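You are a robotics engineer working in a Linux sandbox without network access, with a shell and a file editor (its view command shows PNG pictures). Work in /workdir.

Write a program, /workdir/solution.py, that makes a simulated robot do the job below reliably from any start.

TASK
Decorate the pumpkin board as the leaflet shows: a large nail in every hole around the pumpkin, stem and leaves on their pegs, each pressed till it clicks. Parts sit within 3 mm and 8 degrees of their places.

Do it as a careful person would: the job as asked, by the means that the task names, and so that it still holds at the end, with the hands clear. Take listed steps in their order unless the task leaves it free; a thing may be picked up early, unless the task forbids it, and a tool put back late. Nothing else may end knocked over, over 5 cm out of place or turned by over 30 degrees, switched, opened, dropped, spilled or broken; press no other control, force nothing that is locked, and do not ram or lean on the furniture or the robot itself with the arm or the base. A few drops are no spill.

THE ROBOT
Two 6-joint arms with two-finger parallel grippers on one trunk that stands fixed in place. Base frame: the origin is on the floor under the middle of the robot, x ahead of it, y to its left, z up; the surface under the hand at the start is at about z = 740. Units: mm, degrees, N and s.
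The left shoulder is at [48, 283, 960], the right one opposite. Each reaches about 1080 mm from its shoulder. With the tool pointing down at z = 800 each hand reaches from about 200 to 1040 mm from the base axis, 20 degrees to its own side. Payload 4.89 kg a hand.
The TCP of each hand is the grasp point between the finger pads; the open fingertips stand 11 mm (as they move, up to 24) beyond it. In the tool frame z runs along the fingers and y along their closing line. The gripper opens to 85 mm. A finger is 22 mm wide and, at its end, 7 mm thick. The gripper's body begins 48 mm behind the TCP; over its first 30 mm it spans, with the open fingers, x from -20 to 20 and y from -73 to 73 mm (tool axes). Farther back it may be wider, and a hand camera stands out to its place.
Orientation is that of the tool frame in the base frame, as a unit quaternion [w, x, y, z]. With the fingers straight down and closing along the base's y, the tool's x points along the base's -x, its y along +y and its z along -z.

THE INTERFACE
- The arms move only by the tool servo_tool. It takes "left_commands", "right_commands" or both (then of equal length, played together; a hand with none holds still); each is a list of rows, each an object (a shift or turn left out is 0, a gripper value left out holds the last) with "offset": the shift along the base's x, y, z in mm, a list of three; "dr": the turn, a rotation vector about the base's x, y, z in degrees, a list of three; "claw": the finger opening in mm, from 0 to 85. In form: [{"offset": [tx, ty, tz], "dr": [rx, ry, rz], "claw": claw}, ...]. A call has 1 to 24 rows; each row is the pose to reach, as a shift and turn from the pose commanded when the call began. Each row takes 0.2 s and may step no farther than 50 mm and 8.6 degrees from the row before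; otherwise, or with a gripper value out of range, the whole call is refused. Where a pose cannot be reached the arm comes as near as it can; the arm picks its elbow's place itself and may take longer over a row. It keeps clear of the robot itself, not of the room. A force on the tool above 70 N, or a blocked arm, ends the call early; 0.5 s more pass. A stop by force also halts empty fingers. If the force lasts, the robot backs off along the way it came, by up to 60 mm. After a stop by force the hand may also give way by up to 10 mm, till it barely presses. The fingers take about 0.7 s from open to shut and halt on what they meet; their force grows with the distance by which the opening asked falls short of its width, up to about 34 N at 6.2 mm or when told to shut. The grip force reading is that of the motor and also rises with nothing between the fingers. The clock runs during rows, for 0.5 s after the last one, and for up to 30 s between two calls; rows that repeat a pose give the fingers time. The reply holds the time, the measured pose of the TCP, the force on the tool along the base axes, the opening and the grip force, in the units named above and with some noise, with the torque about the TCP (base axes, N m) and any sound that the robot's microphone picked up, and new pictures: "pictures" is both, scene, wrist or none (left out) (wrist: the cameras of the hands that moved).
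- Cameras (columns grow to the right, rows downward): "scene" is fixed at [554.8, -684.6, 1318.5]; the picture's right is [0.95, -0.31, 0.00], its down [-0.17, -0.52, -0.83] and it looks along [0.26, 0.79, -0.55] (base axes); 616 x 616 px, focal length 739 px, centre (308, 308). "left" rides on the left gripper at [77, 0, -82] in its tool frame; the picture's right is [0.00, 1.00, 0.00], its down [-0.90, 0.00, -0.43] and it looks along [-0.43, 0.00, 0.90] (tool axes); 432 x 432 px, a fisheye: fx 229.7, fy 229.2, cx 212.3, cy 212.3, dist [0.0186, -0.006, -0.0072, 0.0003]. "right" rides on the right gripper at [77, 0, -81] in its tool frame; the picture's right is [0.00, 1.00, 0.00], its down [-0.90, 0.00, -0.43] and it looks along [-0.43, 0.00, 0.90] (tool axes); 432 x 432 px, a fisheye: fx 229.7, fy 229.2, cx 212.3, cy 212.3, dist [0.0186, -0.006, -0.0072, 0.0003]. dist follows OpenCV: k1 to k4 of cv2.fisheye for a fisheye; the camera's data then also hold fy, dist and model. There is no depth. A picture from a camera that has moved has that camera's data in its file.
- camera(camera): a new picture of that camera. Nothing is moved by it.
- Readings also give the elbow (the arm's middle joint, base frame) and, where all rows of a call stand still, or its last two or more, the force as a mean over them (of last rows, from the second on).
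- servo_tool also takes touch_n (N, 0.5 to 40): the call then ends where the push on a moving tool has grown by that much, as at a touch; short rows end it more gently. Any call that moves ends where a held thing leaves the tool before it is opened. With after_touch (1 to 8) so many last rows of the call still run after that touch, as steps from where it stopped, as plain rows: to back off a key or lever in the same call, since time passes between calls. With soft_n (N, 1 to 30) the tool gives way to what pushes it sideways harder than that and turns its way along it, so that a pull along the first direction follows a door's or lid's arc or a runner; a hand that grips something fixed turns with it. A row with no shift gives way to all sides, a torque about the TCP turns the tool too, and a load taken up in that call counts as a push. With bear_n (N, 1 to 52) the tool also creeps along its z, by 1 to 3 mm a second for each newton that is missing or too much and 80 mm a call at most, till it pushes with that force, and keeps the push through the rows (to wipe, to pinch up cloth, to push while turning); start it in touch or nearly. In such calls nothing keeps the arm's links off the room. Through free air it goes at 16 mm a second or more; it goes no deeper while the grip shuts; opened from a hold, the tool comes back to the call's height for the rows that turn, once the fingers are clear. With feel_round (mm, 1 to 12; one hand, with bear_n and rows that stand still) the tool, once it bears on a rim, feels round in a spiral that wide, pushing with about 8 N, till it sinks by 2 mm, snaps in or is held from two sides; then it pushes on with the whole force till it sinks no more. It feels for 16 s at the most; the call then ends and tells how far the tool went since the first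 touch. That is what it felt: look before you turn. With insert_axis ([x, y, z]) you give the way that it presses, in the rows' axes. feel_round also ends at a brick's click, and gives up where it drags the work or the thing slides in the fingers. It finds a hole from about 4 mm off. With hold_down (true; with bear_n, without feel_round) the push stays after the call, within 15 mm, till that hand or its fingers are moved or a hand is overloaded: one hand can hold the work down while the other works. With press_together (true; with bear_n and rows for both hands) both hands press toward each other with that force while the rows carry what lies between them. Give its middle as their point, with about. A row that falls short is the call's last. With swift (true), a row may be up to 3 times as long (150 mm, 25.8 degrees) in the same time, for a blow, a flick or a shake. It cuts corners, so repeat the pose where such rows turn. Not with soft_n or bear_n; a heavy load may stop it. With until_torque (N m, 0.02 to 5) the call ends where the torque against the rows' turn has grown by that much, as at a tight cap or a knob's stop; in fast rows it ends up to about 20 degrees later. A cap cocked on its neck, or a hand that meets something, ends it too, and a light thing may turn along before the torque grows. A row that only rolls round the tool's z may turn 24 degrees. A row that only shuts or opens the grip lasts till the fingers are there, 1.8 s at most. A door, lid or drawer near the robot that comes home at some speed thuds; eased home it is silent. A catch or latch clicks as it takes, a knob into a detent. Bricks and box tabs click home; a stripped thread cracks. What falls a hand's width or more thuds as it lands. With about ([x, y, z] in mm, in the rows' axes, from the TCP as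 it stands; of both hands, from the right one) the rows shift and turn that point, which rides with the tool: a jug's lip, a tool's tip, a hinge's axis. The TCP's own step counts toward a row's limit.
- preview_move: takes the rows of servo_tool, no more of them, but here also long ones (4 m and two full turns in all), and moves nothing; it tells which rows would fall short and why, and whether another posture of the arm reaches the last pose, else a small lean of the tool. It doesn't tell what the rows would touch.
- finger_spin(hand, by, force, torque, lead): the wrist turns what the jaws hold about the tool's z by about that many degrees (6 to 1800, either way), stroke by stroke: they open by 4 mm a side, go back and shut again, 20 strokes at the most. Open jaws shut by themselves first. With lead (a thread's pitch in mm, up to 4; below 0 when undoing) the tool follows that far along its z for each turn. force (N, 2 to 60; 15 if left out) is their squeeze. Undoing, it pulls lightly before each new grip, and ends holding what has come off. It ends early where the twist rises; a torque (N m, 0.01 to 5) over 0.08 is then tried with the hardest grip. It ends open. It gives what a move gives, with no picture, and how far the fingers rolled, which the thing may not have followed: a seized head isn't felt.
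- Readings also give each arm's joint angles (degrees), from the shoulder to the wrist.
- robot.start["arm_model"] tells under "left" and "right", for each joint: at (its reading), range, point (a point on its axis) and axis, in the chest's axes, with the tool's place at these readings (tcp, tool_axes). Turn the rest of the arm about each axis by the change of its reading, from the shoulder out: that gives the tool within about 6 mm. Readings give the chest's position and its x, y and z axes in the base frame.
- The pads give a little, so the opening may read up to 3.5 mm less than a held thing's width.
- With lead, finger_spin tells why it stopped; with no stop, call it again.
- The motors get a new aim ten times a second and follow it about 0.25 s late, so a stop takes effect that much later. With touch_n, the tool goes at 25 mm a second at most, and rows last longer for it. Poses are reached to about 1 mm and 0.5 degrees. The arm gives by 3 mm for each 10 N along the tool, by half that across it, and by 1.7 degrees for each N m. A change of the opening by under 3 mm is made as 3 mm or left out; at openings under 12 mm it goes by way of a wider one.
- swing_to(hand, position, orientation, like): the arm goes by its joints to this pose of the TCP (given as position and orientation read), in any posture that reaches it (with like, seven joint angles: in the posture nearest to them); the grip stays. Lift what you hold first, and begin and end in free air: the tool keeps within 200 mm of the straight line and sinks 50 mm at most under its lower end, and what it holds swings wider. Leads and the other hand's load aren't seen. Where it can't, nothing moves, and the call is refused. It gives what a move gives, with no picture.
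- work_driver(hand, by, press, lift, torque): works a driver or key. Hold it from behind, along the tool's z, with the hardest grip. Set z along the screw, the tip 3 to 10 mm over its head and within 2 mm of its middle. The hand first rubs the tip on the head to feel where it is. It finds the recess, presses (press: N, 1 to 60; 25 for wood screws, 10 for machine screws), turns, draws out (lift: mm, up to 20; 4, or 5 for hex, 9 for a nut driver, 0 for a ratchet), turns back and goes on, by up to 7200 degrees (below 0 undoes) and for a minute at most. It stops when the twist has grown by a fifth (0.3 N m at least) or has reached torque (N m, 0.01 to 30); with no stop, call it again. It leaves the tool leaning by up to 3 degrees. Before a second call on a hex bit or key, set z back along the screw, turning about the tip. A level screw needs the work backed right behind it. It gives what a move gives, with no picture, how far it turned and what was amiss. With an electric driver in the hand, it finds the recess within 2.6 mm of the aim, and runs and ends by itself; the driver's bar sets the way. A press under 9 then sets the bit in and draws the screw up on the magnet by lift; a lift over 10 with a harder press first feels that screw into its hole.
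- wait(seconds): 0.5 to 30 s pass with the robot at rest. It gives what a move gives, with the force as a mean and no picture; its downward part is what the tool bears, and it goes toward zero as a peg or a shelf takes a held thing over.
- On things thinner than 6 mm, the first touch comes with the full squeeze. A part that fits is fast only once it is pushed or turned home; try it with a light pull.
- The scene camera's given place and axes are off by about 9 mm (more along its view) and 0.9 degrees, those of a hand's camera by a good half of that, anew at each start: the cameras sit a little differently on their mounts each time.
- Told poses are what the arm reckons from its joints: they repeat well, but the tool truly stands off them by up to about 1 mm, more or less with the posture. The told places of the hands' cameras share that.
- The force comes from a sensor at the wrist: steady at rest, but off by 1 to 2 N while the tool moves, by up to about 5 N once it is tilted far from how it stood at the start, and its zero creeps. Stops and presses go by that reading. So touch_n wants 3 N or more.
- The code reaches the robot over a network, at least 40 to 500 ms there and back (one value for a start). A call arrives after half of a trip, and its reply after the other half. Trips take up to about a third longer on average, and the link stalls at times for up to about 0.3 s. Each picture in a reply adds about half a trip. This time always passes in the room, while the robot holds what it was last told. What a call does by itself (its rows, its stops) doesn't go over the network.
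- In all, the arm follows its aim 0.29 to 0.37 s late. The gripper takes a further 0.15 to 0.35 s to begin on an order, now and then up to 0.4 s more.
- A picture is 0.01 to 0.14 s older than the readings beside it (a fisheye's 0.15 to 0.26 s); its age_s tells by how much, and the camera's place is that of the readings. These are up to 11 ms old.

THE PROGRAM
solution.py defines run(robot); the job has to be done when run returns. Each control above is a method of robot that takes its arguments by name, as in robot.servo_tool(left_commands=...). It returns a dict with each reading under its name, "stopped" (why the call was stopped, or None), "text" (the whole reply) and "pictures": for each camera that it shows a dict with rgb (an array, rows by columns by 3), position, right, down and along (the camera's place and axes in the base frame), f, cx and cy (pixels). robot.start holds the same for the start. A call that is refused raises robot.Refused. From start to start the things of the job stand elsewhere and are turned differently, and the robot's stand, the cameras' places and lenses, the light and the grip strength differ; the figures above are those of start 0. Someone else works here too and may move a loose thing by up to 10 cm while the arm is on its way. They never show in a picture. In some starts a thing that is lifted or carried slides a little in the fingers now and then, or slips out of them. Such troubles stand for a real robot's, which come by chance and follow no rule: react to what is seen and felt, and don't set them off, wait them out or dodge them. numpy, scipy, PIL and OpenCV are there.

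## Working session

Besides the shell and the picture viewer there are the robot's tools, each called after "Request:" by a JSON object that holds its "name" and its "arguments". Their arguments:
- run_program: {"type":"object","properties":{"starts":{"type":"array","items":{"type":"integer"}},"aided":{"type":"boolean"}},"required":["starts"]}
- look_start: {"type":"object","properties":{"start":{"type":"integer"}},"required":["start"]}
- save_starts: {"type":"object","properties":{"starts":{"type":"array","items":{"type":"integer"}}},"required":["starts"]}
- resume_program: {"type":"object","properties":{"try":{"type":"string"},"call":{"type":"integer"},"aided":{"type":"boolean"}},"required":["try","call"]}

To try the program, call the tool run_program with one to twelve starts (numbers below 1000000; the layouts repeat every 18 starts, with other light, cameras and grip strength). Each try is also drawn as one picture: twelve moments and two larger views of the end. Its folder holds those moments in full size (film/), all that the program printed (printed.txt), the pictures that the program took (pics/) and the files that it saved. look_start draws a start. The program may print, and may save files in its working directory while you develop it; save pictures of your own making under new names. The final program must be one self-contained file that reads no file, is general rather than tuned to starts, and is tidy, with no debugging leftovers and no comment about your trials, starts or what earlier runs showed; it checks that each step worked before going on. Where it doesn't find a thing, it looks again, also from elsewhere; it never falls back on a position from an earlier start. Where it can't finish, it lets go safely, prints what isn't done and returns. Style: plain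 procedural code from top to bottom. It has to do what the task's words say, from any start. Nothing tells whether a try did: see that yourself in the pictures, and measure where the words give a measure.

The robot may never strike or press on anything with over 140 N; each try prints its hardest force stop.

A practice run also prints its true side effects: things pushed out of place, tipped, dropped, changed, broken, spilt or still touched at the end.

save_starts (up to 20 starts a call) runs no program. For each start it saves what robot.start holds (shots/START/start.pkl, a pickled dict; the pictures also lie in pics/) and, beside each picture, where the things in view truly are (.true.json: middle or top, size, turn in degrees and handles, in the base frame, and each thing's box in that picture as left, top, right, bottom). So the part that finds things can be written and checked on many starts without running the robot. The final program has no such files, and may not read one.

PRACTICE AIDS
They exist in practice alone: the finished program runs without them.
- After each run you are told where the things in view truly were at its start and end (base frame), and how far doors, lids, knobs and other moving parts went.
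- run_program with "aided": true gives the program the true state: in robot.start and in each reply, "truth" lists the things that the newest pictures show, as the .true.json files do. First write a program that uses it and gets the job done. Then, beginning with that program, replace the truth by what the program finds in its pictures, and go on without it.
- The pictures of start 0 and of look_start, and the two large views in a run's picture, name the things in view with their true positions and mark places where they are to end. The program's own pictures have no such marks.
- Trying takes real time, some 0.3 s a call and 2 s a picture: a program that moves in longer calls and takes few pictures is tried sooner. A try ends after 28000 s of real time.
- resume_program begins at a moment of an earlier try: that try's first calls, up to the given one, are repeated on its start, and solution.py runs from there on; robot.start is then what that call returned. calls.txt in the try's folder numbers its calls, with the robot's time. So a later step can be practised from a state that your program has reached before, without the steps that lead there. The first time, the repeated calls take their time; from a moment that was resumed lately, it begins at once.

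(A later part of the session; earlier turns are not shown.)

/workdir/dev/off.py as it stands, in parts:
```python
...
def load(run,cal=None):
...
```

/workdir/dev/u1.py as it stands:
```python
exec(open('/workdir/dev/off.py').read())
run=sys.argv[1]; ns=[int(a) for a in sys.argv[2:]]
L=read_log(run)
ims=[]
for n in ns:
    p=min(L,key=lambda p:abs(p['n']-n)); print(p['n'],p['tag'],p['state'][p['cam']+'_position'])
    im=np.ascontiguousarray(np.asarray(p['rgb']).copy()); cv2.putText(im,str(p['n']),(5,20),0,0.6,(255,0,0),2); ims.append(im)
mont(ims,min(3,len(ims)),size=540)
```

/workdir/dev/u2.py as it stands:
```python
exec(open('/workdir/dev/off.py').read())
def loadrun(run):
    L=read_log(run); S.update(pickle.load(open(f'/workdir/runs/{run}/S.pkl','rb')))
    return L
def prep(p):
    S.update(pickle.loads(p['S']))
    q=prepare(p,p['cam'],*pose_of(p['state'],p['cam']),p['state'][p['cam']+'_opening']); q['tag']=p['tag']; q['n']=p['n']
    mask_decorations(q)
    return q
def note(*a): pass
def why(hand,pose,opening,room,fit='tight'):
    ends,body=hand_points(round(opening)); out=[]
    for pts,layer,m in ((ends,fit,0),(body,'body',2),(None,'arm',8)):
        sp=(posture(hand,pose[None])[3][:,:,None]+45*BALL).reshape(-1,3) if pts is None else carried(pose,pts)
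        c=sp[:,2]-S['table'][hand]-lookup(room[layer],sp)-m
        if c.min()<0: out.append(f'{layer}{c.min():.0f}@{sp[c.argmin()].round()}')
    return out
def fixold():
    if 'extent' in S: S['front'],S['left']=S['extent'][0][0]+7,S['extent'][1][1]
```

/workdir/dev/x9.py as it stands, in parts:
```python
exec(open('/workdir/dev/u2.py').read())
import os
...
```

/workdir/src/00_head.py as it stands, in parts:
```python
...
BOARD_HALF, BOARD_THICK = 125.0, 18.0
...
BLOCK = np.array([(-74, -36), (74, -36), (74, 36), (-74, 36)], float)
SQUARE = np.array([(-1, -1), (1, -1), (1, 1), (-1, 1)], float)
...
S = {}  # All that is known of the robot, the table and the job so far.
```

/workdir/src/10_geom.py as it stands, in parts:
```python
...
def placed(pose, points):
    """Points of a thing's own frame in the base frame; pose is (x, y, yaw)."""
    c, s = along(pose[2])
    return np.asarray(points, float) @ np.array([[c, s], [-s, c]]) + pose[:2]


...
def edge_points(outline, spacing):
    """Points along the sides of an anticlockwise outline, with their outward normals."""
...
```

View /workdir/v/a.png

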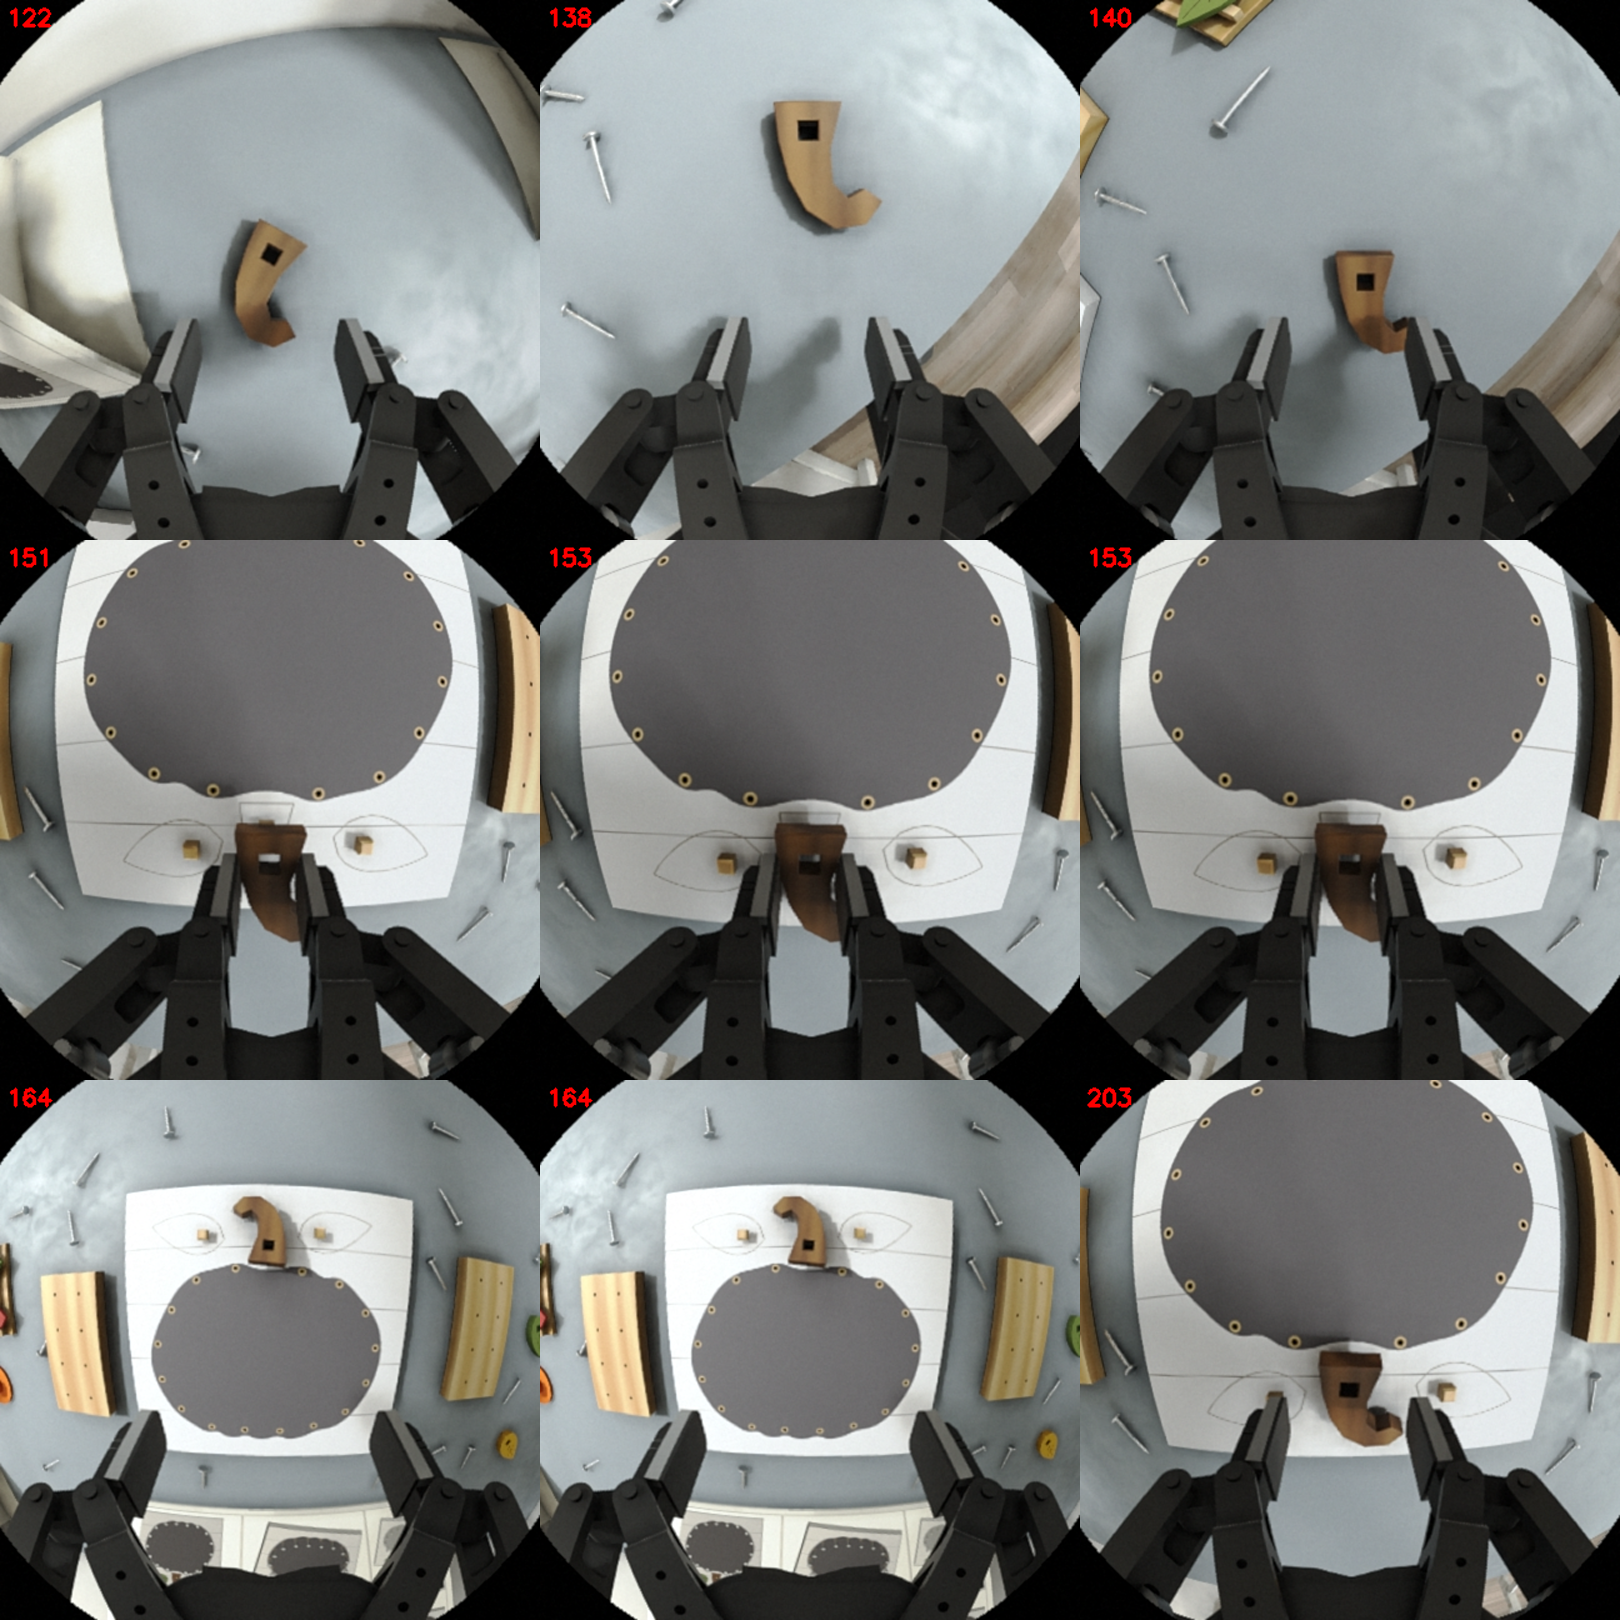

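```bash
cd /workdir; sed -n 150,163p runs/017_start41/calls.txt | cut -c1-400; grep -hE " (touch|wiggled|pushed) " runs/01[5-7]_start*/notes.txt | awk '{ if ($3=="touch") printf "\n"; printf "%s | ", $0}' | grep -E "^[0-9]+ t[0-9]+ touch" | sed -E 's/(pushed [^|]*\|).*/\1/' | sed -E 's/[0-9]+ t[0-9]+ //g' | cut -c1-230
```

```text
150 293.1 s servo_tool
151 293.2 s camera
152 294.4 s servo_tool
153 294.5 s camera
154 295.7 s servo_tool
155 298.9 s servo_tool
156 304.2 s servo_tool
157 305.8 s servo_tool
158 309.5 s servo_tool
159 310.8 s servo_tool
160 312.7 s servo_tool
161 314.3 s servo_tool
162 319.8 s servo_tool
163 320.9 s servo_tool
touch 10.53 [ 0.34 -0.07 10.53] | wiggled 0.80 10.53 [-0.06 -0.37 10.53] | wiggled 1.40 10.53 [ 0.34 -0.37 10.53] | wiggled 2.00 10.53 [ 0.44 -0.27 10.53] | wiggled 2.60 10.53 [ 0.54 -0.37 10.53] | 
touch 7.08 [ 0.4  -0.39  7.08] | pushed [ 0.3  -0.29  0.88] False [-2.9, -0.7, 11.6] |
touch 8.10 [-0.11  0.25  8.1 ] | wiggled 0.80 3.80 [-0.31  0.15  3.8 ] | pushed [-0.51 -0.05 -0.2 ] True [-5.2, 0.7, 13.7] |
touch 5.50 [ 0.03 -0.07  5.5 ] | pushed [-0.17  0.03  0.2 ] True [-3.4, 1.9, 13.4] |
touch 8.58 [-0.45 -0.09  8.58] | wiggled 0.80 7.18 [ 0.05 -0.69  7.18] | pushed [ 0.35 -0.49  1.28] False [-1.3, -4.8, 12.5] |
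touch 7.98 [ 0.74 -0.04  7.98] | wiggled 0.80 3.68 [ 0.74 -0.14  3.38] | pushed [0.64 0.06 0.08] True [-1.8, 0.0, 11.6] |
touch 8.23 [0.51 0.18 8.23] | wiggled 0.80 3.93 [0.41 0.18 3.73] | pushed [0.81 0.48 1.13] False [0.5, 3.2, 14.2] |
touch 8.00 [-0.29  0.18  8.  ] | wiggled 0.80 3.70 [-0.69 -0.22  3.3 ] | pushed [-0.59 -0.22  0.1 ] True [-7.6, 1.5, 12.1] |
touch 8.00 [-0.05 -0.04  8.  ] | wiggled 0.80 3.70 [0.25 0.06 3.6 ] | pushed [ 0.45  0.06 -0.  ] True [-3.5, 1.8, 11.8] |
touch 8.25 [0.32 0.17 8.25] | wiggled 0.80 3.95 [-0.18 -0.23  4.15] | pushed [-0.18 -0.83  1.05] False [-0.5, 0.5, 1.6] |
touch 9.07 [0.61 0.2  9.07] | wiggled 0.80 8.17 [-0.09 -0.3   8.17] | wiggled 1.40 3.87 [ 0.41 -0.3   4.27] | pushed [ 0.11  0.   -0.63] True [-6.0, 1.9, 13.2] |
touch 7.88 [ 0.88 -0.53  7.88] | wiggled 0.80 6.58 [0.68 0.47 6.58] | pushed [ 0.58  0.27 -0.62] True [-3.3, 4.7, 13.4] |
touch 7.87 [-0.18 -0.43  7.87] | wiggled 0.80 3.57 [-0.08 -0.53  3.97] | pushed [ 0.02 -0.63  1.07] False [-0.3, -4.4, 9.7] |
touch 8.50 [ 0.33 -0.28  8.5 ] | wiggled 0.80 4.20 [-0.27 -0.38  4.2 ] | pushed [-0.27 -0.18 -0.2 ] True [-6.9, 1.0, 13.7] |
touch 7.98 [ 0.53 -0.36  7.98] | wiggled 0.80 3.68 [ 0.43 -0.06  4.08] | pushed [0.13 0.14 0.08] True [-3.6, 1.1, 13.1] |
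touch 8.48 [0.06 0.28 8.48] | wiggled 0.80 7.58 [-0.24 -0.82  7.58] | wiggled 1.40 7.28 [-0.54 -0.92  7.28] | pushed [-0.64 -1.22  0.38] False [-4.8, -1.6, 15.3] |
touch 8.10 [-0.43 -0.12  8.1 ] | wiggled 0.80 3.80 [-0.03  0.48  4.4 ] | pushed [-0.23  0.18 -0.1 ] True [-1.5, 4.2, 12.8] |
touch 8.10 [ 0.02 -0.54  8.1 ] | wiggled 0.80 8.10 [-0.38 -0.54  8.1 ] | wiggled 1.40 8.10 [-0.28 -0.24  8.1 ] | wiggled 2.00 6.50 [ 0.72 -0.54  6.5 ] | pushed [ 1.32 -0.24 -0.1 ] True [2.1, 2.7, 12.4] |
touch 5.50 [0.16 0.18 5.33] | pushed [ 0.56  0.68 -0.07] False [0.6, 1.7, 11.0] |
touch 8.20 [-0.31  0.18  8.2 ] | wiggled 0.80 3.90 [0.19 0.48 4.6 ] | pushed [ 0.39  0.38 -0.4 ] True [-2.8, 5.6, 13.9] |
touch 8.40 [-0.31 -0.28  8.4 ] | wiggled 0.80 7.90 [-0.71  0.12  7.9 ] | wiggled 1.40 3.60 [-0.71  0.12  5.1 ] | pushed [-0.61  0.02 -0.3 ] True [-5.2, 3.7, 14.3] |
touch 7.67 [-0.75  0.19  7.67] | wiggled 0.80 3.37 [-0.15 -0.11  3.07] | pushed [-0.25 -0.11  0.87] False [-1.8, -2.5, 12.1] |
touch 8.28 [0.03 0.32 8.28] | wiggled 0.80 5.18 [-0.27 -0.18  5.18] | pushed [-0.57 -0.18 -0.02] True [-5.9, 0.6, 12.0] |
touch 6.68 [-0.27  0.4   6.68] | pushed [ 0.13  0.3  -0.52] True [-0.6, 2.1, 9.8] |
touch 9.33 [-0.34  0.14  9.33] | wiggled 0.80 9.43 [-0.34 -0.06  9.43] | wiggled 1.40 9.43 [-0.24 -0.26  9.43] | wiggled 2.00 9.23 [ 0.26 -0.56  9.23] | wiggled 2.60 9.23 [ 0.26 -0.56  9.23] | 
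touch 9.33 [0.12 0.41 9.33] | wiggled 0.80 9.33 [-0.08 -0.19  9.33] | wiggled 1.40 9.33 [0.12 0.01 9.33] | wiggled 2.00 9.43 [ 0.22 -0.09  9.43] | wiggled 2.60 9.43 [-0.08 -0.09  9.43] | 
touch 8.83 [0.22 0.42 8.83] | wiggled 0.80 8.83 [ 0.12 -0.18  8.83] | wiggled 1.40 9.03 [0.52 0.02 9.03] | wiggled 2.00 8.83 [0.32 0.22 8.83] | wiggled 2.60 7.53 [-0.08  0.02  7.53] | 
touch 9.33 [ 0.34 -0.05  9.33] | wiggled 0.80 9.33 [-0.06  0.15  9.33] | wiggled 1.40 9.33 [ 0.14 -0.35  9.33] | wiggled 2.00 9.23 [ 0.14 -0.35  9.23] | wiggled 2.60 9.23 [ 0.34 -0.75  9.23] | 
touch 9.23 [0.2  0.21 9.23] | wiggled 0.80 9.13 [-0.3   0.21  9.13] | wiggled 1.40 9.13 [-0.    0.01  9.13] | wiggled 2.00 9.13 [ 0.3  -0.09  9.13] | wiggled 2.60 9.03 [-0.1   0.01  9.03] | 
touch 13.63 [ 0.77 -0.54 13.63] | wiggled 0.80 13.23 [ 0.37  0.76 13.23] | wiggled 1.40 13.13 [ 0.27  0.26 13.13] | wiggled 2.00 13.03 [-0.03  0.26 13.03] | wiggled 2.60 12.73 [ 0.07 -0.14 12.73] | 
touch 9.33 [0.15 0.14 9.33] | wiggled 0.80 9.33 [ 0.25 -0.06  9.33] | wiggled 1.40 9.33 [ 0.55 -0.26  9.33] | wiggled 2.00 9.23 [ 0.35 -0.26  9.23] | wiggled 2.60 9.23 [ 0.65 -0.16  9.23] | 
touch 9.23 [-0.2   0.4   9.23] | wiggled 0.80 9.23 [-0.2  -0.1   9.23] | wiggled 1.40 9.23 [-0.2  -0.    9.23] | wiggled 2.00 9.33 [ 0.2  -0.    9.33] | wiggled 2.60 8.03 [0.2  0.3  8.03] | 
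touch 8.63 [0.3  0.03 8.63] | wiggled 0.80 8.63 [-0.2   0.33  8.63] | wiggled 1.40 8.63 [0.2  0.13 8.63] | wiggled 2.00 8.73 [ 0.1  -0.37  8.73] | wiggled 2.60 8.73 [ 0.4  -0.27  8.73] | 
touch 8.23 [0.04 0.02 8.23] | wiggled 0.80 3.93 [-0.16 -0.28  3.53] | pushed [-0.26  0.12  1.63] False [1.0, 0.4, 3.2] |
touch 5.50 [ 0.08 -0.01  5.8 ] | pushed [ 0.38  0.19 -0.2 ] True [-5.3, 4.6, 13.1] |
touch 7.60 [ 0.42 -0.53  7.6 ] | wiggled 0.80 3.30 [ 0.42 -0.33  3.4 ] | pushed [ 0.32 -0.33  0.1 ] True [-1.3, -0.1, -0.2] |
touch 8.18 [-0.13 -0.47  8.18] | wiggled 0.80 3.88 [ 0.17 -0.47  3.68] | pushed [0.37 0.13 1.48] False [-3.1, -1.7, 12.2] |
touch 7.88 [-0.5   0.2   7.88] | wiggled 0.80 3.58 [-0.4  -0.1   3.88] | pushed [-0.6  -0.2  -0.12] True [-2.8, -0.8, 12.2] |
touch 5.50 [0.31 0.08 5.8 ] | pushed [0.01 0.58 0.5 ] True [-2.8, 6.2, 12.7] |
touch 7.98 [ 0.   -0.06  7.98] | wiggled 0.80 3.68 [ 0.2  -0.16  3.58] | pushed [-0.1   0.04  0.48] False [-2.9, -1.5, 14.7] |
touch 5.50 [-0.2   0.19  5.  ] | pushed [-0.3   0.19 -0.5 ] True [-3.7, 0.8, 11.1] |
touch 7.90 [ 0.09 -0.06  7.9 ] | wiggled 0.80 3.60 [0.59 0.24 4.4 ] | pushed [ 0.59  0.64 -0.2 ] True [-1.8, 2.0, 10.8] |
touch 7.93 [ 0.37 -0.2   7.93] | wiggled 0.80 3.63 [-0.03 -0.    3.33] | pushed [ 0.27 -0.3   0.73] False [0.5, -2.0, 12.5] |
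touch 7.54 [-0.03  0.07  7.54] | wiggled 0.80 3.24 [-0.23  0.07  3.54] | pushed [-0.33  0.07 -0.36] True [-3.7, 0.2, 11.3] |
touch 5.50 [-0.21  0.56  5.  ] | pushed [ 0.09  0.46 -0.1 ] True [-4.3, -0.5, 12.5] |
touch 5.50 [0.2  0.14 5.28] | pushed [0.2  0.44 0.18] True [-2.3, -1.4, 11.6] |
touch 8.00 [-0.32 -0.43  8.  ] | wiggled 0.80 3.70 [-0.22 -0.43  3.5 ] | pushed [-0.42 -0.33 -0.4 ] True [-0.1, -0.2, 0.5] |
touch 8.58 [-0.03 -0.03  8.58] | wiggled 0.80 6.28 [ 0.07 -0.03  6.28] | pushed [0.37 0.37 0.08] True [-0.8, 2.4, 10.5] |
touch 5.50 [0.19 0.11 5.48] | pushed [0.29 0.41 0.68] False [-1.6, -1.4, 12.8] |
touch 8.20 [0.18 0.51 8.2 ] | wiggled 0.80 4.80 [-0.52 -0.19  4.8 ] | pushed [-0.52 -0.09 -0.3 ] True [-7.6, 1.6, 11.7] |
touch 9.40 [ 0.86 -0.26  9.4 ] | wiggled 0.80 9.60 [0.26 0.34 9.6 ] | wiggled 1.40 9.30 [ 0.16 -0.36  9.3 ] | wiggled 2.00 9.40 [ 0.06 -0.66  9.4 ] | wiggled 2.60 9.40 [ 0.06 -0.76  9.4 ] | 
touch 5.50 [0.16 0.18 5.6 ] | pushed [-0.04  0.28  0.2 ] True [-4.8, 3.9, 13.0] |
touch 5.50 [0.05 0.32 5.18] | pushed [0.15 0.62 0.98] False [-2.9, -1.0, 13.0] |
touch 8.18 [-0.34  0.13  8.18] | wiggled 0.80 3.88 [-0.44  0.13  4.08] | pushed [-0.74 -0.27 -0.02] True [-4.4, 0.4, 11.9] |
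touch 5.50 [0.38 0.3  5.6 ] | pushed [0.58 0.5  0.1 ] True [-2.0, -0.1, 15.1] |
touch 7.43 [-0.19  0.14  7.43] | wiggled 0.80 5.93 [0.21 0.24 5.93] | pushed [0.71 0.14 5.93] False [0.4, -0.8, 1.0] |
touch 5.50 [ 0.03 -0.01  5.63] | pushed [ 0.43  0.19 -1.47] False [-2.9, 0.2, 10.2] |
touch 5.50 [-0.13 -0.56  5.53] | pushed [ 0.07 -0.06 -1.47] False [-2.9, -1.9, 12.0] |
touch 8.10 [-0.11 -1.19  8.1 ] | wiggled 0.80 3.80 [-0.01 -0.39  4.6 ] | pushed [ 0.19 -0.29 -0.4 ] True [-4.3, 3.2, 13.4] |
touch 5.50 [ 0.15 -0.31  5.5 ] | pushed [ 0.25 -0.31  0.1 ] True [-2.1, 3.4, 15.4] |
touch 7.07 [-0.2  -0.64  7.07] | pushed [-0.4  -1.04 -0.03] True [-4.7, -0.6, 11.3] |
touch 8.60 [-0.48 -0.5   8.6 ] | wiggled 0.80 4.30 [-0.28  0.    4.8 ] | pushed [-0.18  0.5   0.1 ] True [-3.1, 2.0, 12.3] |
```

```bash
cd /workdir; awk '$1>=1100' runs/017_start27/notes.txt | grep -vE "doubt|probe|board \[" | cut -c1-170 | head -120; cat runs/017_start27/printed.txt
```

```text
1102 t2638 look nail [ 706.57 -126.46  177.29] 0.61 -> (array([ 707.28, -126.49,  178.18]), 0.67, 0.56)
1105 t2646 take left shank 10 180 [-1.5   0.   22.69] touched True 11.29 [-0.54 -0.54 10.92]
1113 t2661 look nail [913.39 114.1  284.  ] 0.30 -> (array([912.36, 115.09, 284.  ]), 0.36, 0.21)
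1120 t2679 look nail [718.77  90.1   76.  ] 0.30 -> (array([718.98,  90.34, 260.  ]), 0.31, 0.1)
1126 t2690 look nail [738.76 118.98 268.  ] 0.29 -> (array([739.12, 117.97,  88.  ]), 0.37, 0.12)
1137 t2719 look nail [ 707.47 -136.31  353.8 ] 0.28 -> (array([ 705.79, -136.32,  354.78]), 0.36, 0.16)
1145 t2739 look nail [ 988.83 -165.65   89.05] 0.28 -> (array([1004.87, -189.19,  338.67]), 0.61, 0.6)
1145 t2739 GOAL 15 right faces -10 False
1159 t2778 look nail [1004.87 -189.19  338.67] 0.61 -> (array([1004.16, -189.98,  334.35]), 0.41, 0.38)
1164 t2796 take right faces -10 70 [-11.     0.    26.18] touched False -1.50 [-0.23  0.81 -2.55]
1166 t2799 width 0.00 25.80
1170 t2813 laid [ 580. -120.   60.] -0.50 0.00
1172 t2818 GOAL 15 right head 50.00 True
1185 t2842 look nail [ 580. -120.   60.] 1.00 -> None
1185 t2842 search [ 580. -120.]
1195 t2854 search [1004.16 -189.98]
1205 t2872 GOAL 15 right shank 0 False
1211 t2886 look nail [ 708.1  -126.44  177.34] 0.74 -> (array([ 706.39, -127.03,  177.88]), 0.67, 0.49)
1214 t2894 take right shank 0 180 [ 0.    0.   21.06] touched True 10.32 [-0.08  0.84  9.96]
1222 t2908 look nail [852.17 -48.2  232.  ] 0.33 -> None
1228 t2922 look nail [1064.48 -187.38  171.52] 0.31 -> None
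1238 t2945 look nail [834.64 121.93  48.  ] 0.27 -> (array([836.04, 120.93, 228.  ]), 0.36, 0.1)
1245 t2964 look nail [710.02 170.31  -0.38] 0.26 -> None
1245 t2964 GOAL 15 left shank 10 False
1257 t2988 look nail [739.12 117.97  88.  ] 0.37 -> None
1257 t2988 GOAL 15 left faces 0 False
1270 t3014 look nail [836.04 120.93 228.  ] 0.36 -> (array([835.89, 120.36, 228.  ]), 0.32, 0.09)
1274 t3030 take left faces 0 90 [ 0.    0.   26.18] touched False -1.50 [-0.9  -0.48 -2.16]
1276 t3033 width 0.00 27.70
1281 t3052 laid [580. 140.  40.] -0.50 0.00
1283 t3056 GOAL 15 left head 50.00 True
1296 t3081 look nail [580. 140.  40.] 1.00 -> None
1296 t3081 search [580. 140.]
1306 t3093 search [835.89 120.36]
1323 t3135 look nail [806.23 135.72  56.  ] 0.29 -> None
1329 t3144 look nail [774.18 133.81  56.  ] 0.27 -> (array([803.08, 135.63,  68.  ]), 0.35, 0.11)
1329 t3144 GOAL 15 left faces 10 False
1343 t3182 look nail [912.36 115.09 284.  ] 0.36 -> (array([912.68, 114.24, 284.  ]), 0.34, 0.18)
1349 t3204 take left faces 10 270 [-8.    0.   26.18] touched False -1.50 [-1.32 -1.09 -2.25]
1351 t3207 width 0.00 25.00
1355 t3222 laid [580. 140.  40.] -0.50 0.00
1357 t3227 GOAL 15 left head 50.00 True
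1369 t3246 look nail [580. 140.  40.] 1.00 -> None
1369 t3246 search [580. 140.]
1379 t3258 search [912.68 114.24]
1389 t3277 no plan [717.61  90.82  80.  ] 0.38
1389 t3277 GOAL 15 left shank 0 False
1402 t3312 look nail [803.08 135.63  68.  ] 0.35 -> (array([770.35, 137.02,  88.  ]), 0.34, 0.15)
1406 t3325 take left shank 0 0 [ 0.    0.   22.46] touched True -0.08 [-1.24 -0.92 -0.44]
1408 t3328 width 0.00 28.10
1410 t3332 no plan [717.61  90.82  80.  ] 0.38
1410 t3332 GOAL 15 left faces 0 False
1423 t3360 look nail [ 705.79 -136.32  354.78] 0.36 -> None
1423 t3360 no plan [717.61  90.82  80.  ] 0.38
1423 t3360 GOAL 15 right faces -10 False
1439 t3403 look nail [ 988.11 -161.36   90.06] 0.43 -> (array([ 987.99, -161.86,   89.98]), 0.36, 0.15)
1443 t3419 take right faces -10 280 [-11.     0.    26.18] touched False -1.50 [-0.44  1.13 -1.65]
1445 t3422 width 0.00 25.60
1449 t3436 laid [ 580. -120.   60.] -0.50 0.00
1451 t3440 GOAL 15 right head 50.00 True
1463 t3460 look nail [ 580. -120.   60.] 1.00 -> None
1463 t3460 search [ 580. -120.]
1473 t3473 search [ 987.99 -161.86]
1491 t3515 look nail [1140.22 -251.15  277.86] 0.33 -> None
1499 t3542 look nail [1133.38 -213.88   81.21] 0.33 -> None
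1505 t3553 look nail [859.29 -29.46 264.  ] 0.26 -> None
1505 t3553 no plan [717.61  90.82  80.  ] 0.38
1505 t3553 GOAL 15 right faces 10 False
1518 t3580 look nail [852.   -46.98  52.  ] 0.31 -> None
1518 t3580 no plan [717.61  90.82  80.  ] 0.38
1518 t3580 GOAL 15 right shank 10 False
1530 t3604 look nail [770.35 137.02  88.  ] 0.34 -> None
1530 t3604 no plan [717.61  90.82  80.  ] 0.38
1530 t3604 no plan [ 988.3  -160.65   89.63] 0.40
1676 t3934 SURVEY [('na', [706.0, -127.0, 177.0], 0.69), ('na', [988.0, -161.0, 89.0], 0.37), ('na', [913.0, 114.0, 284.0], 0.31), ('na', [843.0, 171.0, -0.0], 0.28), ('n
1676 t3934 GOAL 15 left shank 10 False
1682 t3980 look nail [ 706.46 -126.7   177.03] 0.69 -> (array([ 706.59, -126.44,  176.57]), 0.7, 0.58)
1685 t3988 take left shank 10 0 [-1.5   0.   22.69] touched True 7.29 [-1.63 -0.13  6.92]
1686 t3990 GOAL 15 left shank 0 False
1691 t3997 look nail [ 706.59 -126.44  176.57] 0.70 -> (array([ 706.97, -126.61,  176.8 ]), 0.67, 0.55)
1694 t4005 take left shank 0 0 [ 0.    0.   21.06] touched True 11.72 [-1.67 -1.02 11.36]
1695 t4006 GOAL 15 left shank 0 False
1701 t4018 look nail [ 706.97 -126.61  176.8 ] 0.67 -> (array([ 706.58, -126.62,  177.16]), 0.64, 0.51)
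1704 t4027 take left shank 0 180 [ 0.    0.   21.06] touched True 8.82 [-1.37 -0.03  8.46]
1705 t4029 GOAL 15 left shank -10 False
1710 t4036 look nail [ 706.58 -126.62  177.16] 0.64 -> (array([ 707.19, -126.42,  176.41]), 0.63, 0.52)
1714 t4046 take left shank -10 180 [ 1.5   0.   22.69] touched True 5.19 [-1.63 -0.15  4.82]
1715 t4048 GOAL 15 left shank 10 False
1720 t4054 look nail [ 707.19 -126.42  176.41] 0.63 -> (array([ 707.17, -126.64,  176.98]), 0.73, 0.62)
1724 t4066 take left shank 10 180 [-1.5   0.   22.69] touched True 0.09 [-1.22 -0.68 -0.28]
1726 t4070 width 2.80 29.90
1727 t4072 TEXT stopped in row 6 (left hand): the held thing left the tool; the commanded pose is now the measured one
1727 t4072 TROUBLE RuntimeError('the left hand was stopped on its way') 
1727 t4072 search [ 711.3 -127.5]
1739 t4090 GOAL 15 right shank 0 False
1745 t4112 look nail [ 704.74 -125.61  177.1 ] 0.80 -> (array([ 705.24, -126.11,  177.47]), 0.55, 0.34)
1749 t4123 take right shank 0 180 [ 0.    0.   21.06] touched True 1.22 [-0.34  1.04  0.86]
1751 t4126 width 2.80 29.00
1755 t4142 laid [ 580. -140.   60.] -0.50 2.80
1757 t4146 GOAL 15 right head 50.00 True
1762 t4153 look nail [ 580. -140.   60.] 1.00 -> (array([ 578.57, -137.75,   58.55]), 0.99, 0.51)
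1766 t4164 take right head 50.00 180 [-7.3  0.  20.6] touched True 1.26 [-0.47  1.12  0.99]
1768 t4167 width 10.40 34.30
1777 t4188 nail 15 yaw 20.00 drop 0.22 True [-0.73 -0.3 ]
1780 t4200 pushed 12.10 [0.6  0.71] True [4.5, -2.6, 13.6]
Done: every part and nail has clicked home.
cpu 381 MB 516 pics 502 surveys [0, 18, 18] trouble 3
```

```bash
cd /workdir; grep -nE "\[ ?70[5-8]\.[0-9]* +-12" runs/017_start27/notes.txt | cut -c1-170 | head; grep -E "take .*touched True +([3-9]|1[0-9])\." runs/01[5-7]*/notes.txt | cut -c1-170; python3 dev/u1.py 017_start27 1098 1101 1681 1690 1719 1744
```

```text
67:290 t709 look nail [ 706.32 -126.54  177.54] 0.64 -> (array([ 706.36, -126.88,  177.67]), 0.66, 0.48)
227:817 t1974 look nail [ 706.36 -126.88  177.67] 0.66 -> (array([ 706.34, -126.79,  178.26]), 0.66, 0.49)
239:858 t2074 look nail [ 706.34 -126.79  178.26] 0.66 -> (array([ 706.2 , -126.49,  178.16]), 0.66, 0.5)
242:867 t2090 look nail [ 706.2  -126.49  178.16] 0.66 -> (array([ 706.42, -126.63,  177.41]), 0.65, 0.5)
245:877 t2111 look nail [ 706.42 -126.63  177.41] 0.65 -> (array([ 706.4 , -126.37,  177.37]), 0.62, 0.49)
257:1065 t2568 look nail [ 706.28 -126.6   177.62] 0.71 -> (array([ 706.11, -126.46,  177.86]), 0.67, 0.51)
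260:1074 t2584 look nail [ 706.11 -126.46  177.86] 0.67 -> (array([ 706.56, -126.69,  177.61]), 0.66, 0.47)
263:1084 t2606 look nail [ 706.56 -126.69  177.61] 0.66 -> (array([ 706.4 , -126.57,  177.52]), 0.62, 0.47)
266:1093 t2622 look nail [ 706.4  -126.57  177.52] 0.62 -> (array([ 706.57, -126.46,  177.29]), 0.61, 0.48)
269:1102 t2638 look nail [ 706.57 -126.46  177.29] 0.61 -> (array([ 707.28, -126.49,  178.18]), 0.67, 0.56)
runs/015_start0/notes.txt:512 t1221 take left faces 10 270 [11.    0.   26.18] touched True 12.20 [-0.19 -0.8  11.4 ]
runs/015_start0/notes.txt:1399 t3434 take left faces 0 80 [ 8.    0.   26.18] touched True 6.19 [-0.46 -0.83  5.39]
runs/015_start3/notes.txt:122 t302 take right sides 10 270 [ 0.    0.   21.45] touched True 11.59 [ 0.37 -0.15  8.92]
runs/015_start3/notes.txt:231 t577 take left shank 10 180 [-3.51  0.   23.04] touched True 10.20 [ 0.43 -0.71  9.83]
runs/015_start3/notes.txt:655 t1747 take right shank 10 180 [-1.5   0.   22.69] touched True 7.41 [-0.31  0.27  7.04]
runs/015_start3/notes.txt:982 t2652 take left shank 0 0 [ 0.    0.   21.76] touched True 12.83 [ 0.37 -1.49 12.47]
runs/015_start3/notes.txt:1079 t2915 take left shank 0 180 [ 0.    0.   21.76] touched True 12.63 [ 0.64 -1.62 12.27]
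runs/015_start3/notes.txt:1087 t2936 take left shank -10 0 [ 3.51  0.   23.04] touched True 9.50 [ 0.83 -1.08  9.13]
runs/015_start3/notes.txt:1437 t3864 take left shank 10 180 [-3.51  0.   23.04] touched True 11.50 [-0.09 -1.85 11.13]
runs/015_start3/notes.txt:1445 t3884 take left shank 0 0 [ 0.    0.   21.76] touched True 12.63 [ 0.12 -1.45 12.27]
runs/015_start3/notes.txt:1453 t3904 take left shank 0 180 [ 0.    0.   21.76] touched True 12.33 [-0.11 -2.25 11.97]
runs/015_start3/notes.txt:1469 t3948 take left shank 10 0 [-3.51  0.   23.04] touched True 10.50 [ 0.19 -1.44 10.13]
runs/015_start3/notes.txt:1484 t3987 take left shank -10 0 [ 3.51  0.   23.04] touched True 9.30 [-0.08 -1.4   8.93]
runs/015_start3/notes.txt:1492 t4009 take left shank -10 180 [ 3.51  0.   23.04] touched True 10.00 [ 0.12 -1.48  9.63]
runs/015_start3/notes.txt:1650 t4411 take left shank 10 180 [-3.51  0.   23.04] touched True 10.00 [ 0.23 -1.36  9.63]
runs/015_start3/notes.txt:1658 t4431 take left shank 0 0 [ 0.    0.   21.76] touched True 9.33 [ 0.83 -1.21  8.97]
runs/015_start3/notes.txt:1666 t4452 take left shank 0 180 [ 0.    0.   21.76] touched True 9.43 [ 0.8  -1.46  9.07]
runs/015_start3/notes.txt:1682 t4496 take left shank 10 0 [-3.51  0.   23.04] touched True 9.80 [ 0.15 -1.79  9.43]
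runs/015_start6/notes.txt:558 t1309 take left shank 0 0 [ 0.    0.   21.06] touched True 8.86 [ 0.23 -0.83  8.5 ]
runs/017_start27/notes.txt:293 t717 take right shank 0 180 [ 0.    0.   21.06] touched True 12.92 [ 0.24  0.1  12.56]
runs/017_start27/notes.txt:820 t1982 take right shank 10 180 [-1.5   0.   22.69] touched True 12.09 [-0.2  -0.05 11.72]
runs/017_start27/notes.txt:861 t2082 take left shank 10 0 [-1.5   0.   22.69] touched True 10.99 [-0.23 -0.69 10.62]
runs/017_start27/notes.txt:870 t2098 take left shank 0 0 [ 0.    0.   21.06] touched True 11.82 [-0.12 -0.73 11.46]
runs/017_start27/notes.txt:880 t2119 take left shank 0 180 [ 0.    0.   21.06] touched True 11.82 [-0.39 -0.59 11.46]
runs/017_start27/notes.txt:1068 t2576 take left shank 10 0 [-1.5   0.   22.69] touched True 11.19 [-0.24 -0.82 10.82]
runs/017_start27/notes.txt:1077 t2593 take left shank 0 0 [ 0.    0.   21.06] touched True 11.82 [-0.85 -0.78 11.46]
runs/017_start27/notes.txt:1087 t2614 take left shank 0 180 [ 0.    0.   21.06] touched True 12.12 [-0.6  -0.7  11.76]
runs/017_start27/notes.txt:1096 t2630 take left shank -10 180 [ 1.5   0.   22.69] touched True 11.09 [-1.1  -0.62 10.72]
runs/017_start27/notes.txt:1105 t2646 take left shank 10 180 [-1.5   0.   22.69] touched True 11.29 [-0.54 -0.54 10.92]
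runs/017_start27/notes.txt:1214 t2894 take right shank 0 180 [ 0.    0.   21.06] touched True 10.32 [-0.08  0.84  9.96]
runs/017_start27/notes.txt:1685 t3988 take left shank 10 0 [-1.5   0.   22.69] touched True 7.29 [-1.63 -0.13  6.92]
runs/017_start27/notes.txt:1694 t4005 take left shank 0 0 [ 0.    0.   21.06] touched True 11.72 [-1.67 -1.02 11.36]
runs/017_start27/notes.txt:1704 t4027 take left shank 0 180 [ 0.    0.   21.06] touched True 8.82 [-1.37 -0.03  8.46]
runs/017_start27/notes.txt:1714 t4046 take left shank -10 180 [ 1.5   0.   22.69] touched True 5.19 [-1.63 -0.15  4.82]
runs/017_start48/notes.txt:1165 t2628 take left head 50.00 180 [-7.3  0.  20.6] touched True 6.41 [-0.15 -0.42  6.14]
runs/017_start48/notes.txt:1217 t2744 take left head 50.00 180 [-7.3  0.  20.6] touched True 3.61 [-0.37 -0.73  3.34]
runs/017_start48/notes.txt:1349 t3037 take left head 50.00 180 [-7.3  0.  20.6] touched True 5.11 [-0.09 -1.61  4.84]
runs/017_start48/notes.txt:1369 t3076 take left head 50.00 180 [-7.3  0.  20.6] touched True 5.41 [-0.2  -1.65  5.14]
runs/017_start48/notes.txt:1386 t3113 take right head 50.00 180 [-7.3  0.  20.6] touched True 18.38 [-0.4   1.03 18.11]
runs/017_start48/notes.txt:1455 t3262 take right head 50.00 180 [-7.3  0.  20.6] touched True 3.48 [-0.38  1.37  3.21]
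runs/017_start48/notes.txt:1465 t3284 take left head 50.00 180 [-7.3  0.  20.6] touched True 6.61 [-0.45 -1.62  6.34]
runs/017_start48/notes.txt:1474 t3299 take left shank 0 180 [ 0.    0.   21.06] touched True 18.07 [-0.12 -1.61 17.71]
runs/017_start48/notes.txt:1483 t3313 take left shank 10 180 [-1.5   0.   22.69] touched True 14.73 [-0.49 -1.82 14.37]
runs/017_start48/notes.txt:1582 t3522 take left shank -10 180 [ 1.5   0.   22.69] touched True 17.83 [-0.73 -1.96 17.47]
1100 look_over/look_before_grip/fetch [745.9, -108.4, 805.2]
1100 look_over/look_before_grip/fetch [745.9, -108.4, 805.2]
1680 look_over/look_before_grip/fetch [643.4, -124.4, 784.9]
1689 look_over/look_before_grip/fetch [627.6, -122.7, 783.2]
1718 look_over/look_before_grip/fetch [745.8, -110.2, 805.2]
1743 look_over/look_before_grip/fetch [781.0, -128.6, 796.5]
```

View /workdir/v/a.png

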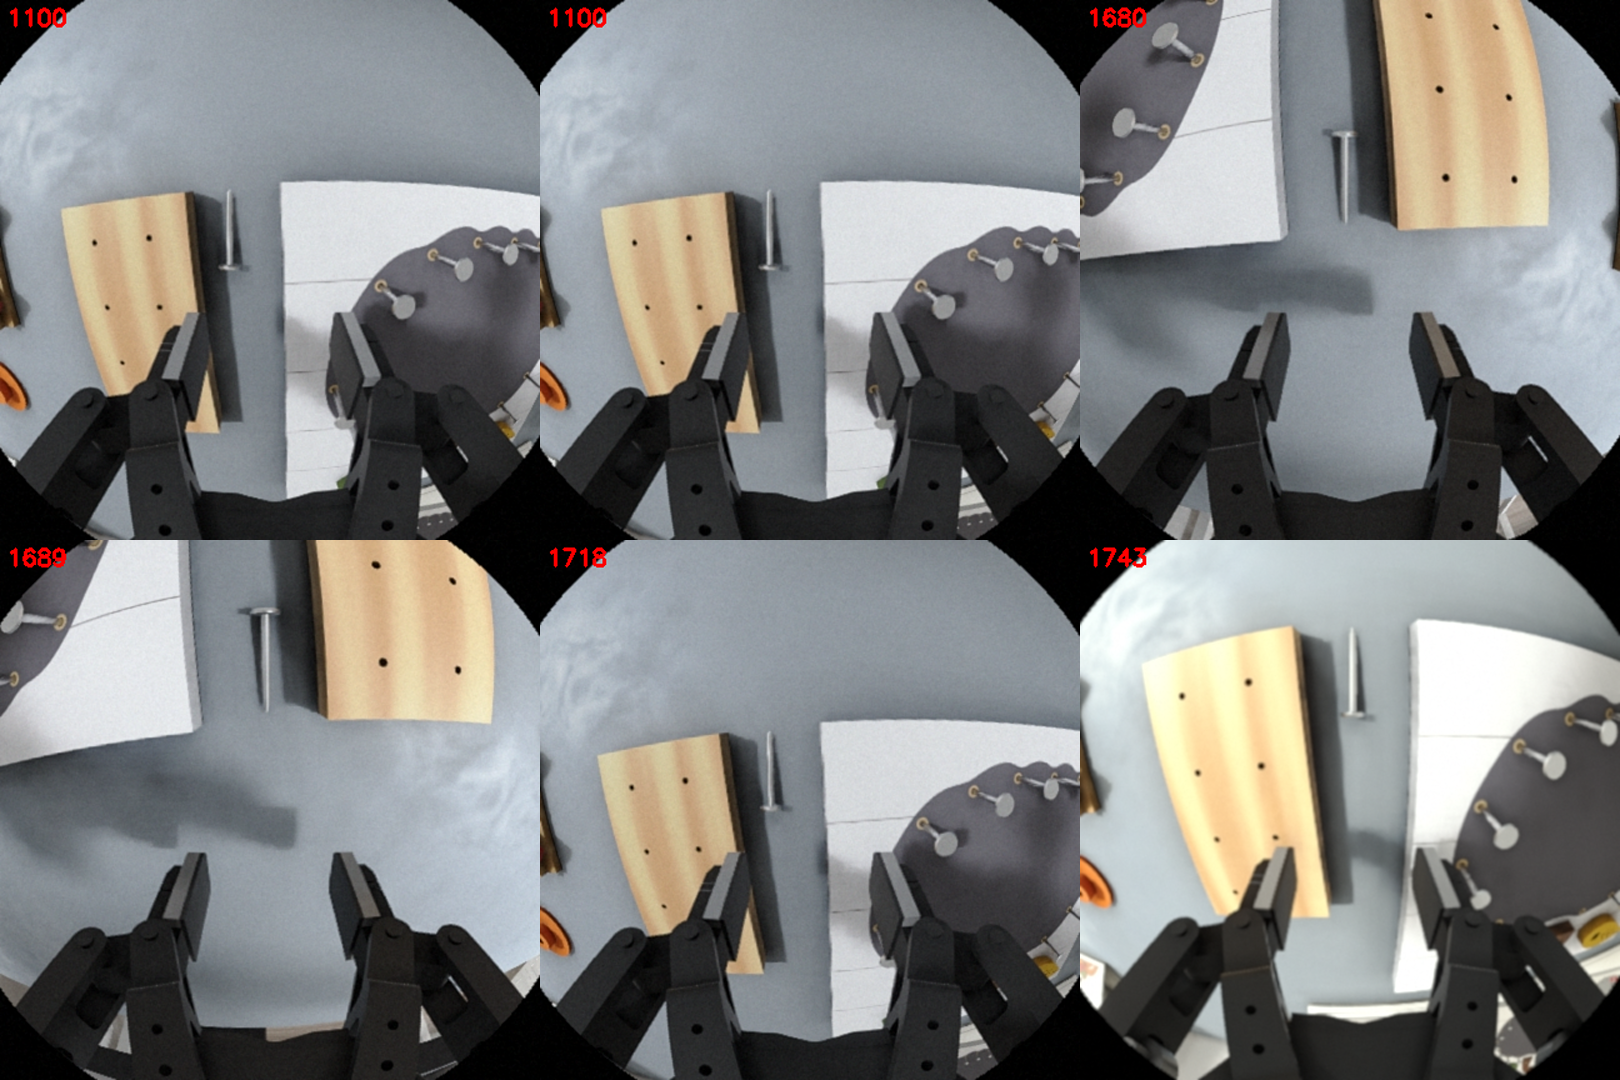

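```bash
cd /workdir; cat > dev/g1.py <<'E'
exec(open('/workdir/dev/u2.py').read())
import re
rows=[]
for d in sorted(glob.glob('/workdir/runs/01[5-7]_start*')):
    try: s=pickle.load(open(d+'/S.pkl','rb'))
    except Exception: continue
    last=None; board=None
    for l in open(d+'/notes.txt'):
        m=re.search(r'look nail .*-> \(array\(\[([^\]]*)\]',l)
        if m: last=np.array([float(x) for x in m[1].split(',')])
        m=re.search(r'^(\d+) .* take (\w+) (shank) (\S+) (\S+) \[.*\] touched (\w+) (\S+) ',l)
        if m and last is not None:
            yaw=last[2]+float(m[5]); best=99
            for pose,outl in [(s['board'],BOARD_HALF*SQUARE)]+[(b,BLOCK) for b in s['blocks']]:
                pts=placed(pose,edge_points(outl,1)[0]); q=placed(np.r_[0,0,-yaw],pts-placed(last,[-3,0]))
                k=np.abs(q[:,0])<11
                if k.any(): best=min(best,np.abs(q[k,1]).min())
            if best<24: rows.append((round(best,1),d.split('/')[-1],m[1],m[2],m[4],m[5],m[7]))
for r in sorted(rows): print(*r)
E
python3 dev/g1.py
```

```text
10.6 015_start11 1017 left 0 180 0.48
15.7 015_start3 1650 left 10 180 10.00
15.8 015_start3 1079 left 0 180 12.63
15.8 015_start3 1492 left -10 180 10.00
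15.8 015_start3 1682 left 10 0 9.80
15.8 015_start3 231 left 10 180 10.20
15.9 015_start3 1437 left 10 180 11.50
15.9 015_start3 1453 left 0 180 12.33
15.9 015_start3 1698 left -10 0 0.70
16.0 015_start3 1469 left 10 0 10.50
16.0 015_start3 1484 left -10 0 9.30
16.2 015_start3 1658 left 0 0 9.33
16.2 015_start3 1666 left 0 180 9.43
16.3 015_start3 1445 left 0 0 12.63
16.4 015_start3 1087 left -10 0 9.50
16.4 015_start3 982 left 0 0 12.83
16.8 015_start3 655 right 10 180 7.41
17.6 017_start27 1214 right 0 180 10.32
17.7 017_start27 1694 left 0 0 11.72
17.7 017_start27 1724 left 10 180 0.09
17.7 017_start27 293 right 0 180 12.92
17.8 017_start27 1077 left 0 0 11.82
17.8 017_start27 1704 left 0 180 8.82
17.8 017_start27 1714 left -10 180 5.19
17.8 017_start27 820 right 10 180 12.09
17.8 017_start27 870 left 0 0 11.82
17.9 017_start27 1087 left 0 180 12.12
17.9 017_start27 1685 left 10 0 7.29
18.0 017_start27 1096 left -10 180 11.09
18.1 015_start3 990 left 0 0 0.63
18.1 017_start27 1068 left 10 0 11.19
18.1 017_start27 1105 left 10 180 11.29
18.1 017_start27 880 left 0 180 11.82
18.2 017_start27 861 left 10 0 10.99
18.4 017_start27 1749 right 0 180 1.22
22.2 016_start30 707 right 0 0 0.91
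22.9 017_start41 1972 left 0 0 0.15
22.9 017_start48 836 right 0 0 0.75
```

```bash
cd /workdir; ls runs/017_start27/film | head -20; ls start0/pics; python3 - <<'E'
import cv2
im=cv2.imread('/workdir/start0/pics/000_scene.png'); print(im.shape)
E
python3 dev/u1.py 017_start27 1723 292 819
```

```text
00_0s.png
01_75s.png
02_175s.png
03_385s.png
04_743s.png
05_1019s.png
06_1550s.png
07_2115s.png
08_2743s.png
09_3204s.png
10_3741s.png
11_4214s.png
000_left.json
000_left.png
000_right.json
000_right.png
000_scene.json
000_scene.png
(616, 616, 3)
1720 look_before_grip/fetch/advance [710.9, -127.7, 795.9]
290 look_before_grip/fetch/advance [709.4, -127.0, 793.6]
817 look_before_grip/fetch/advance [711.2, -127.0, 794.9]
```

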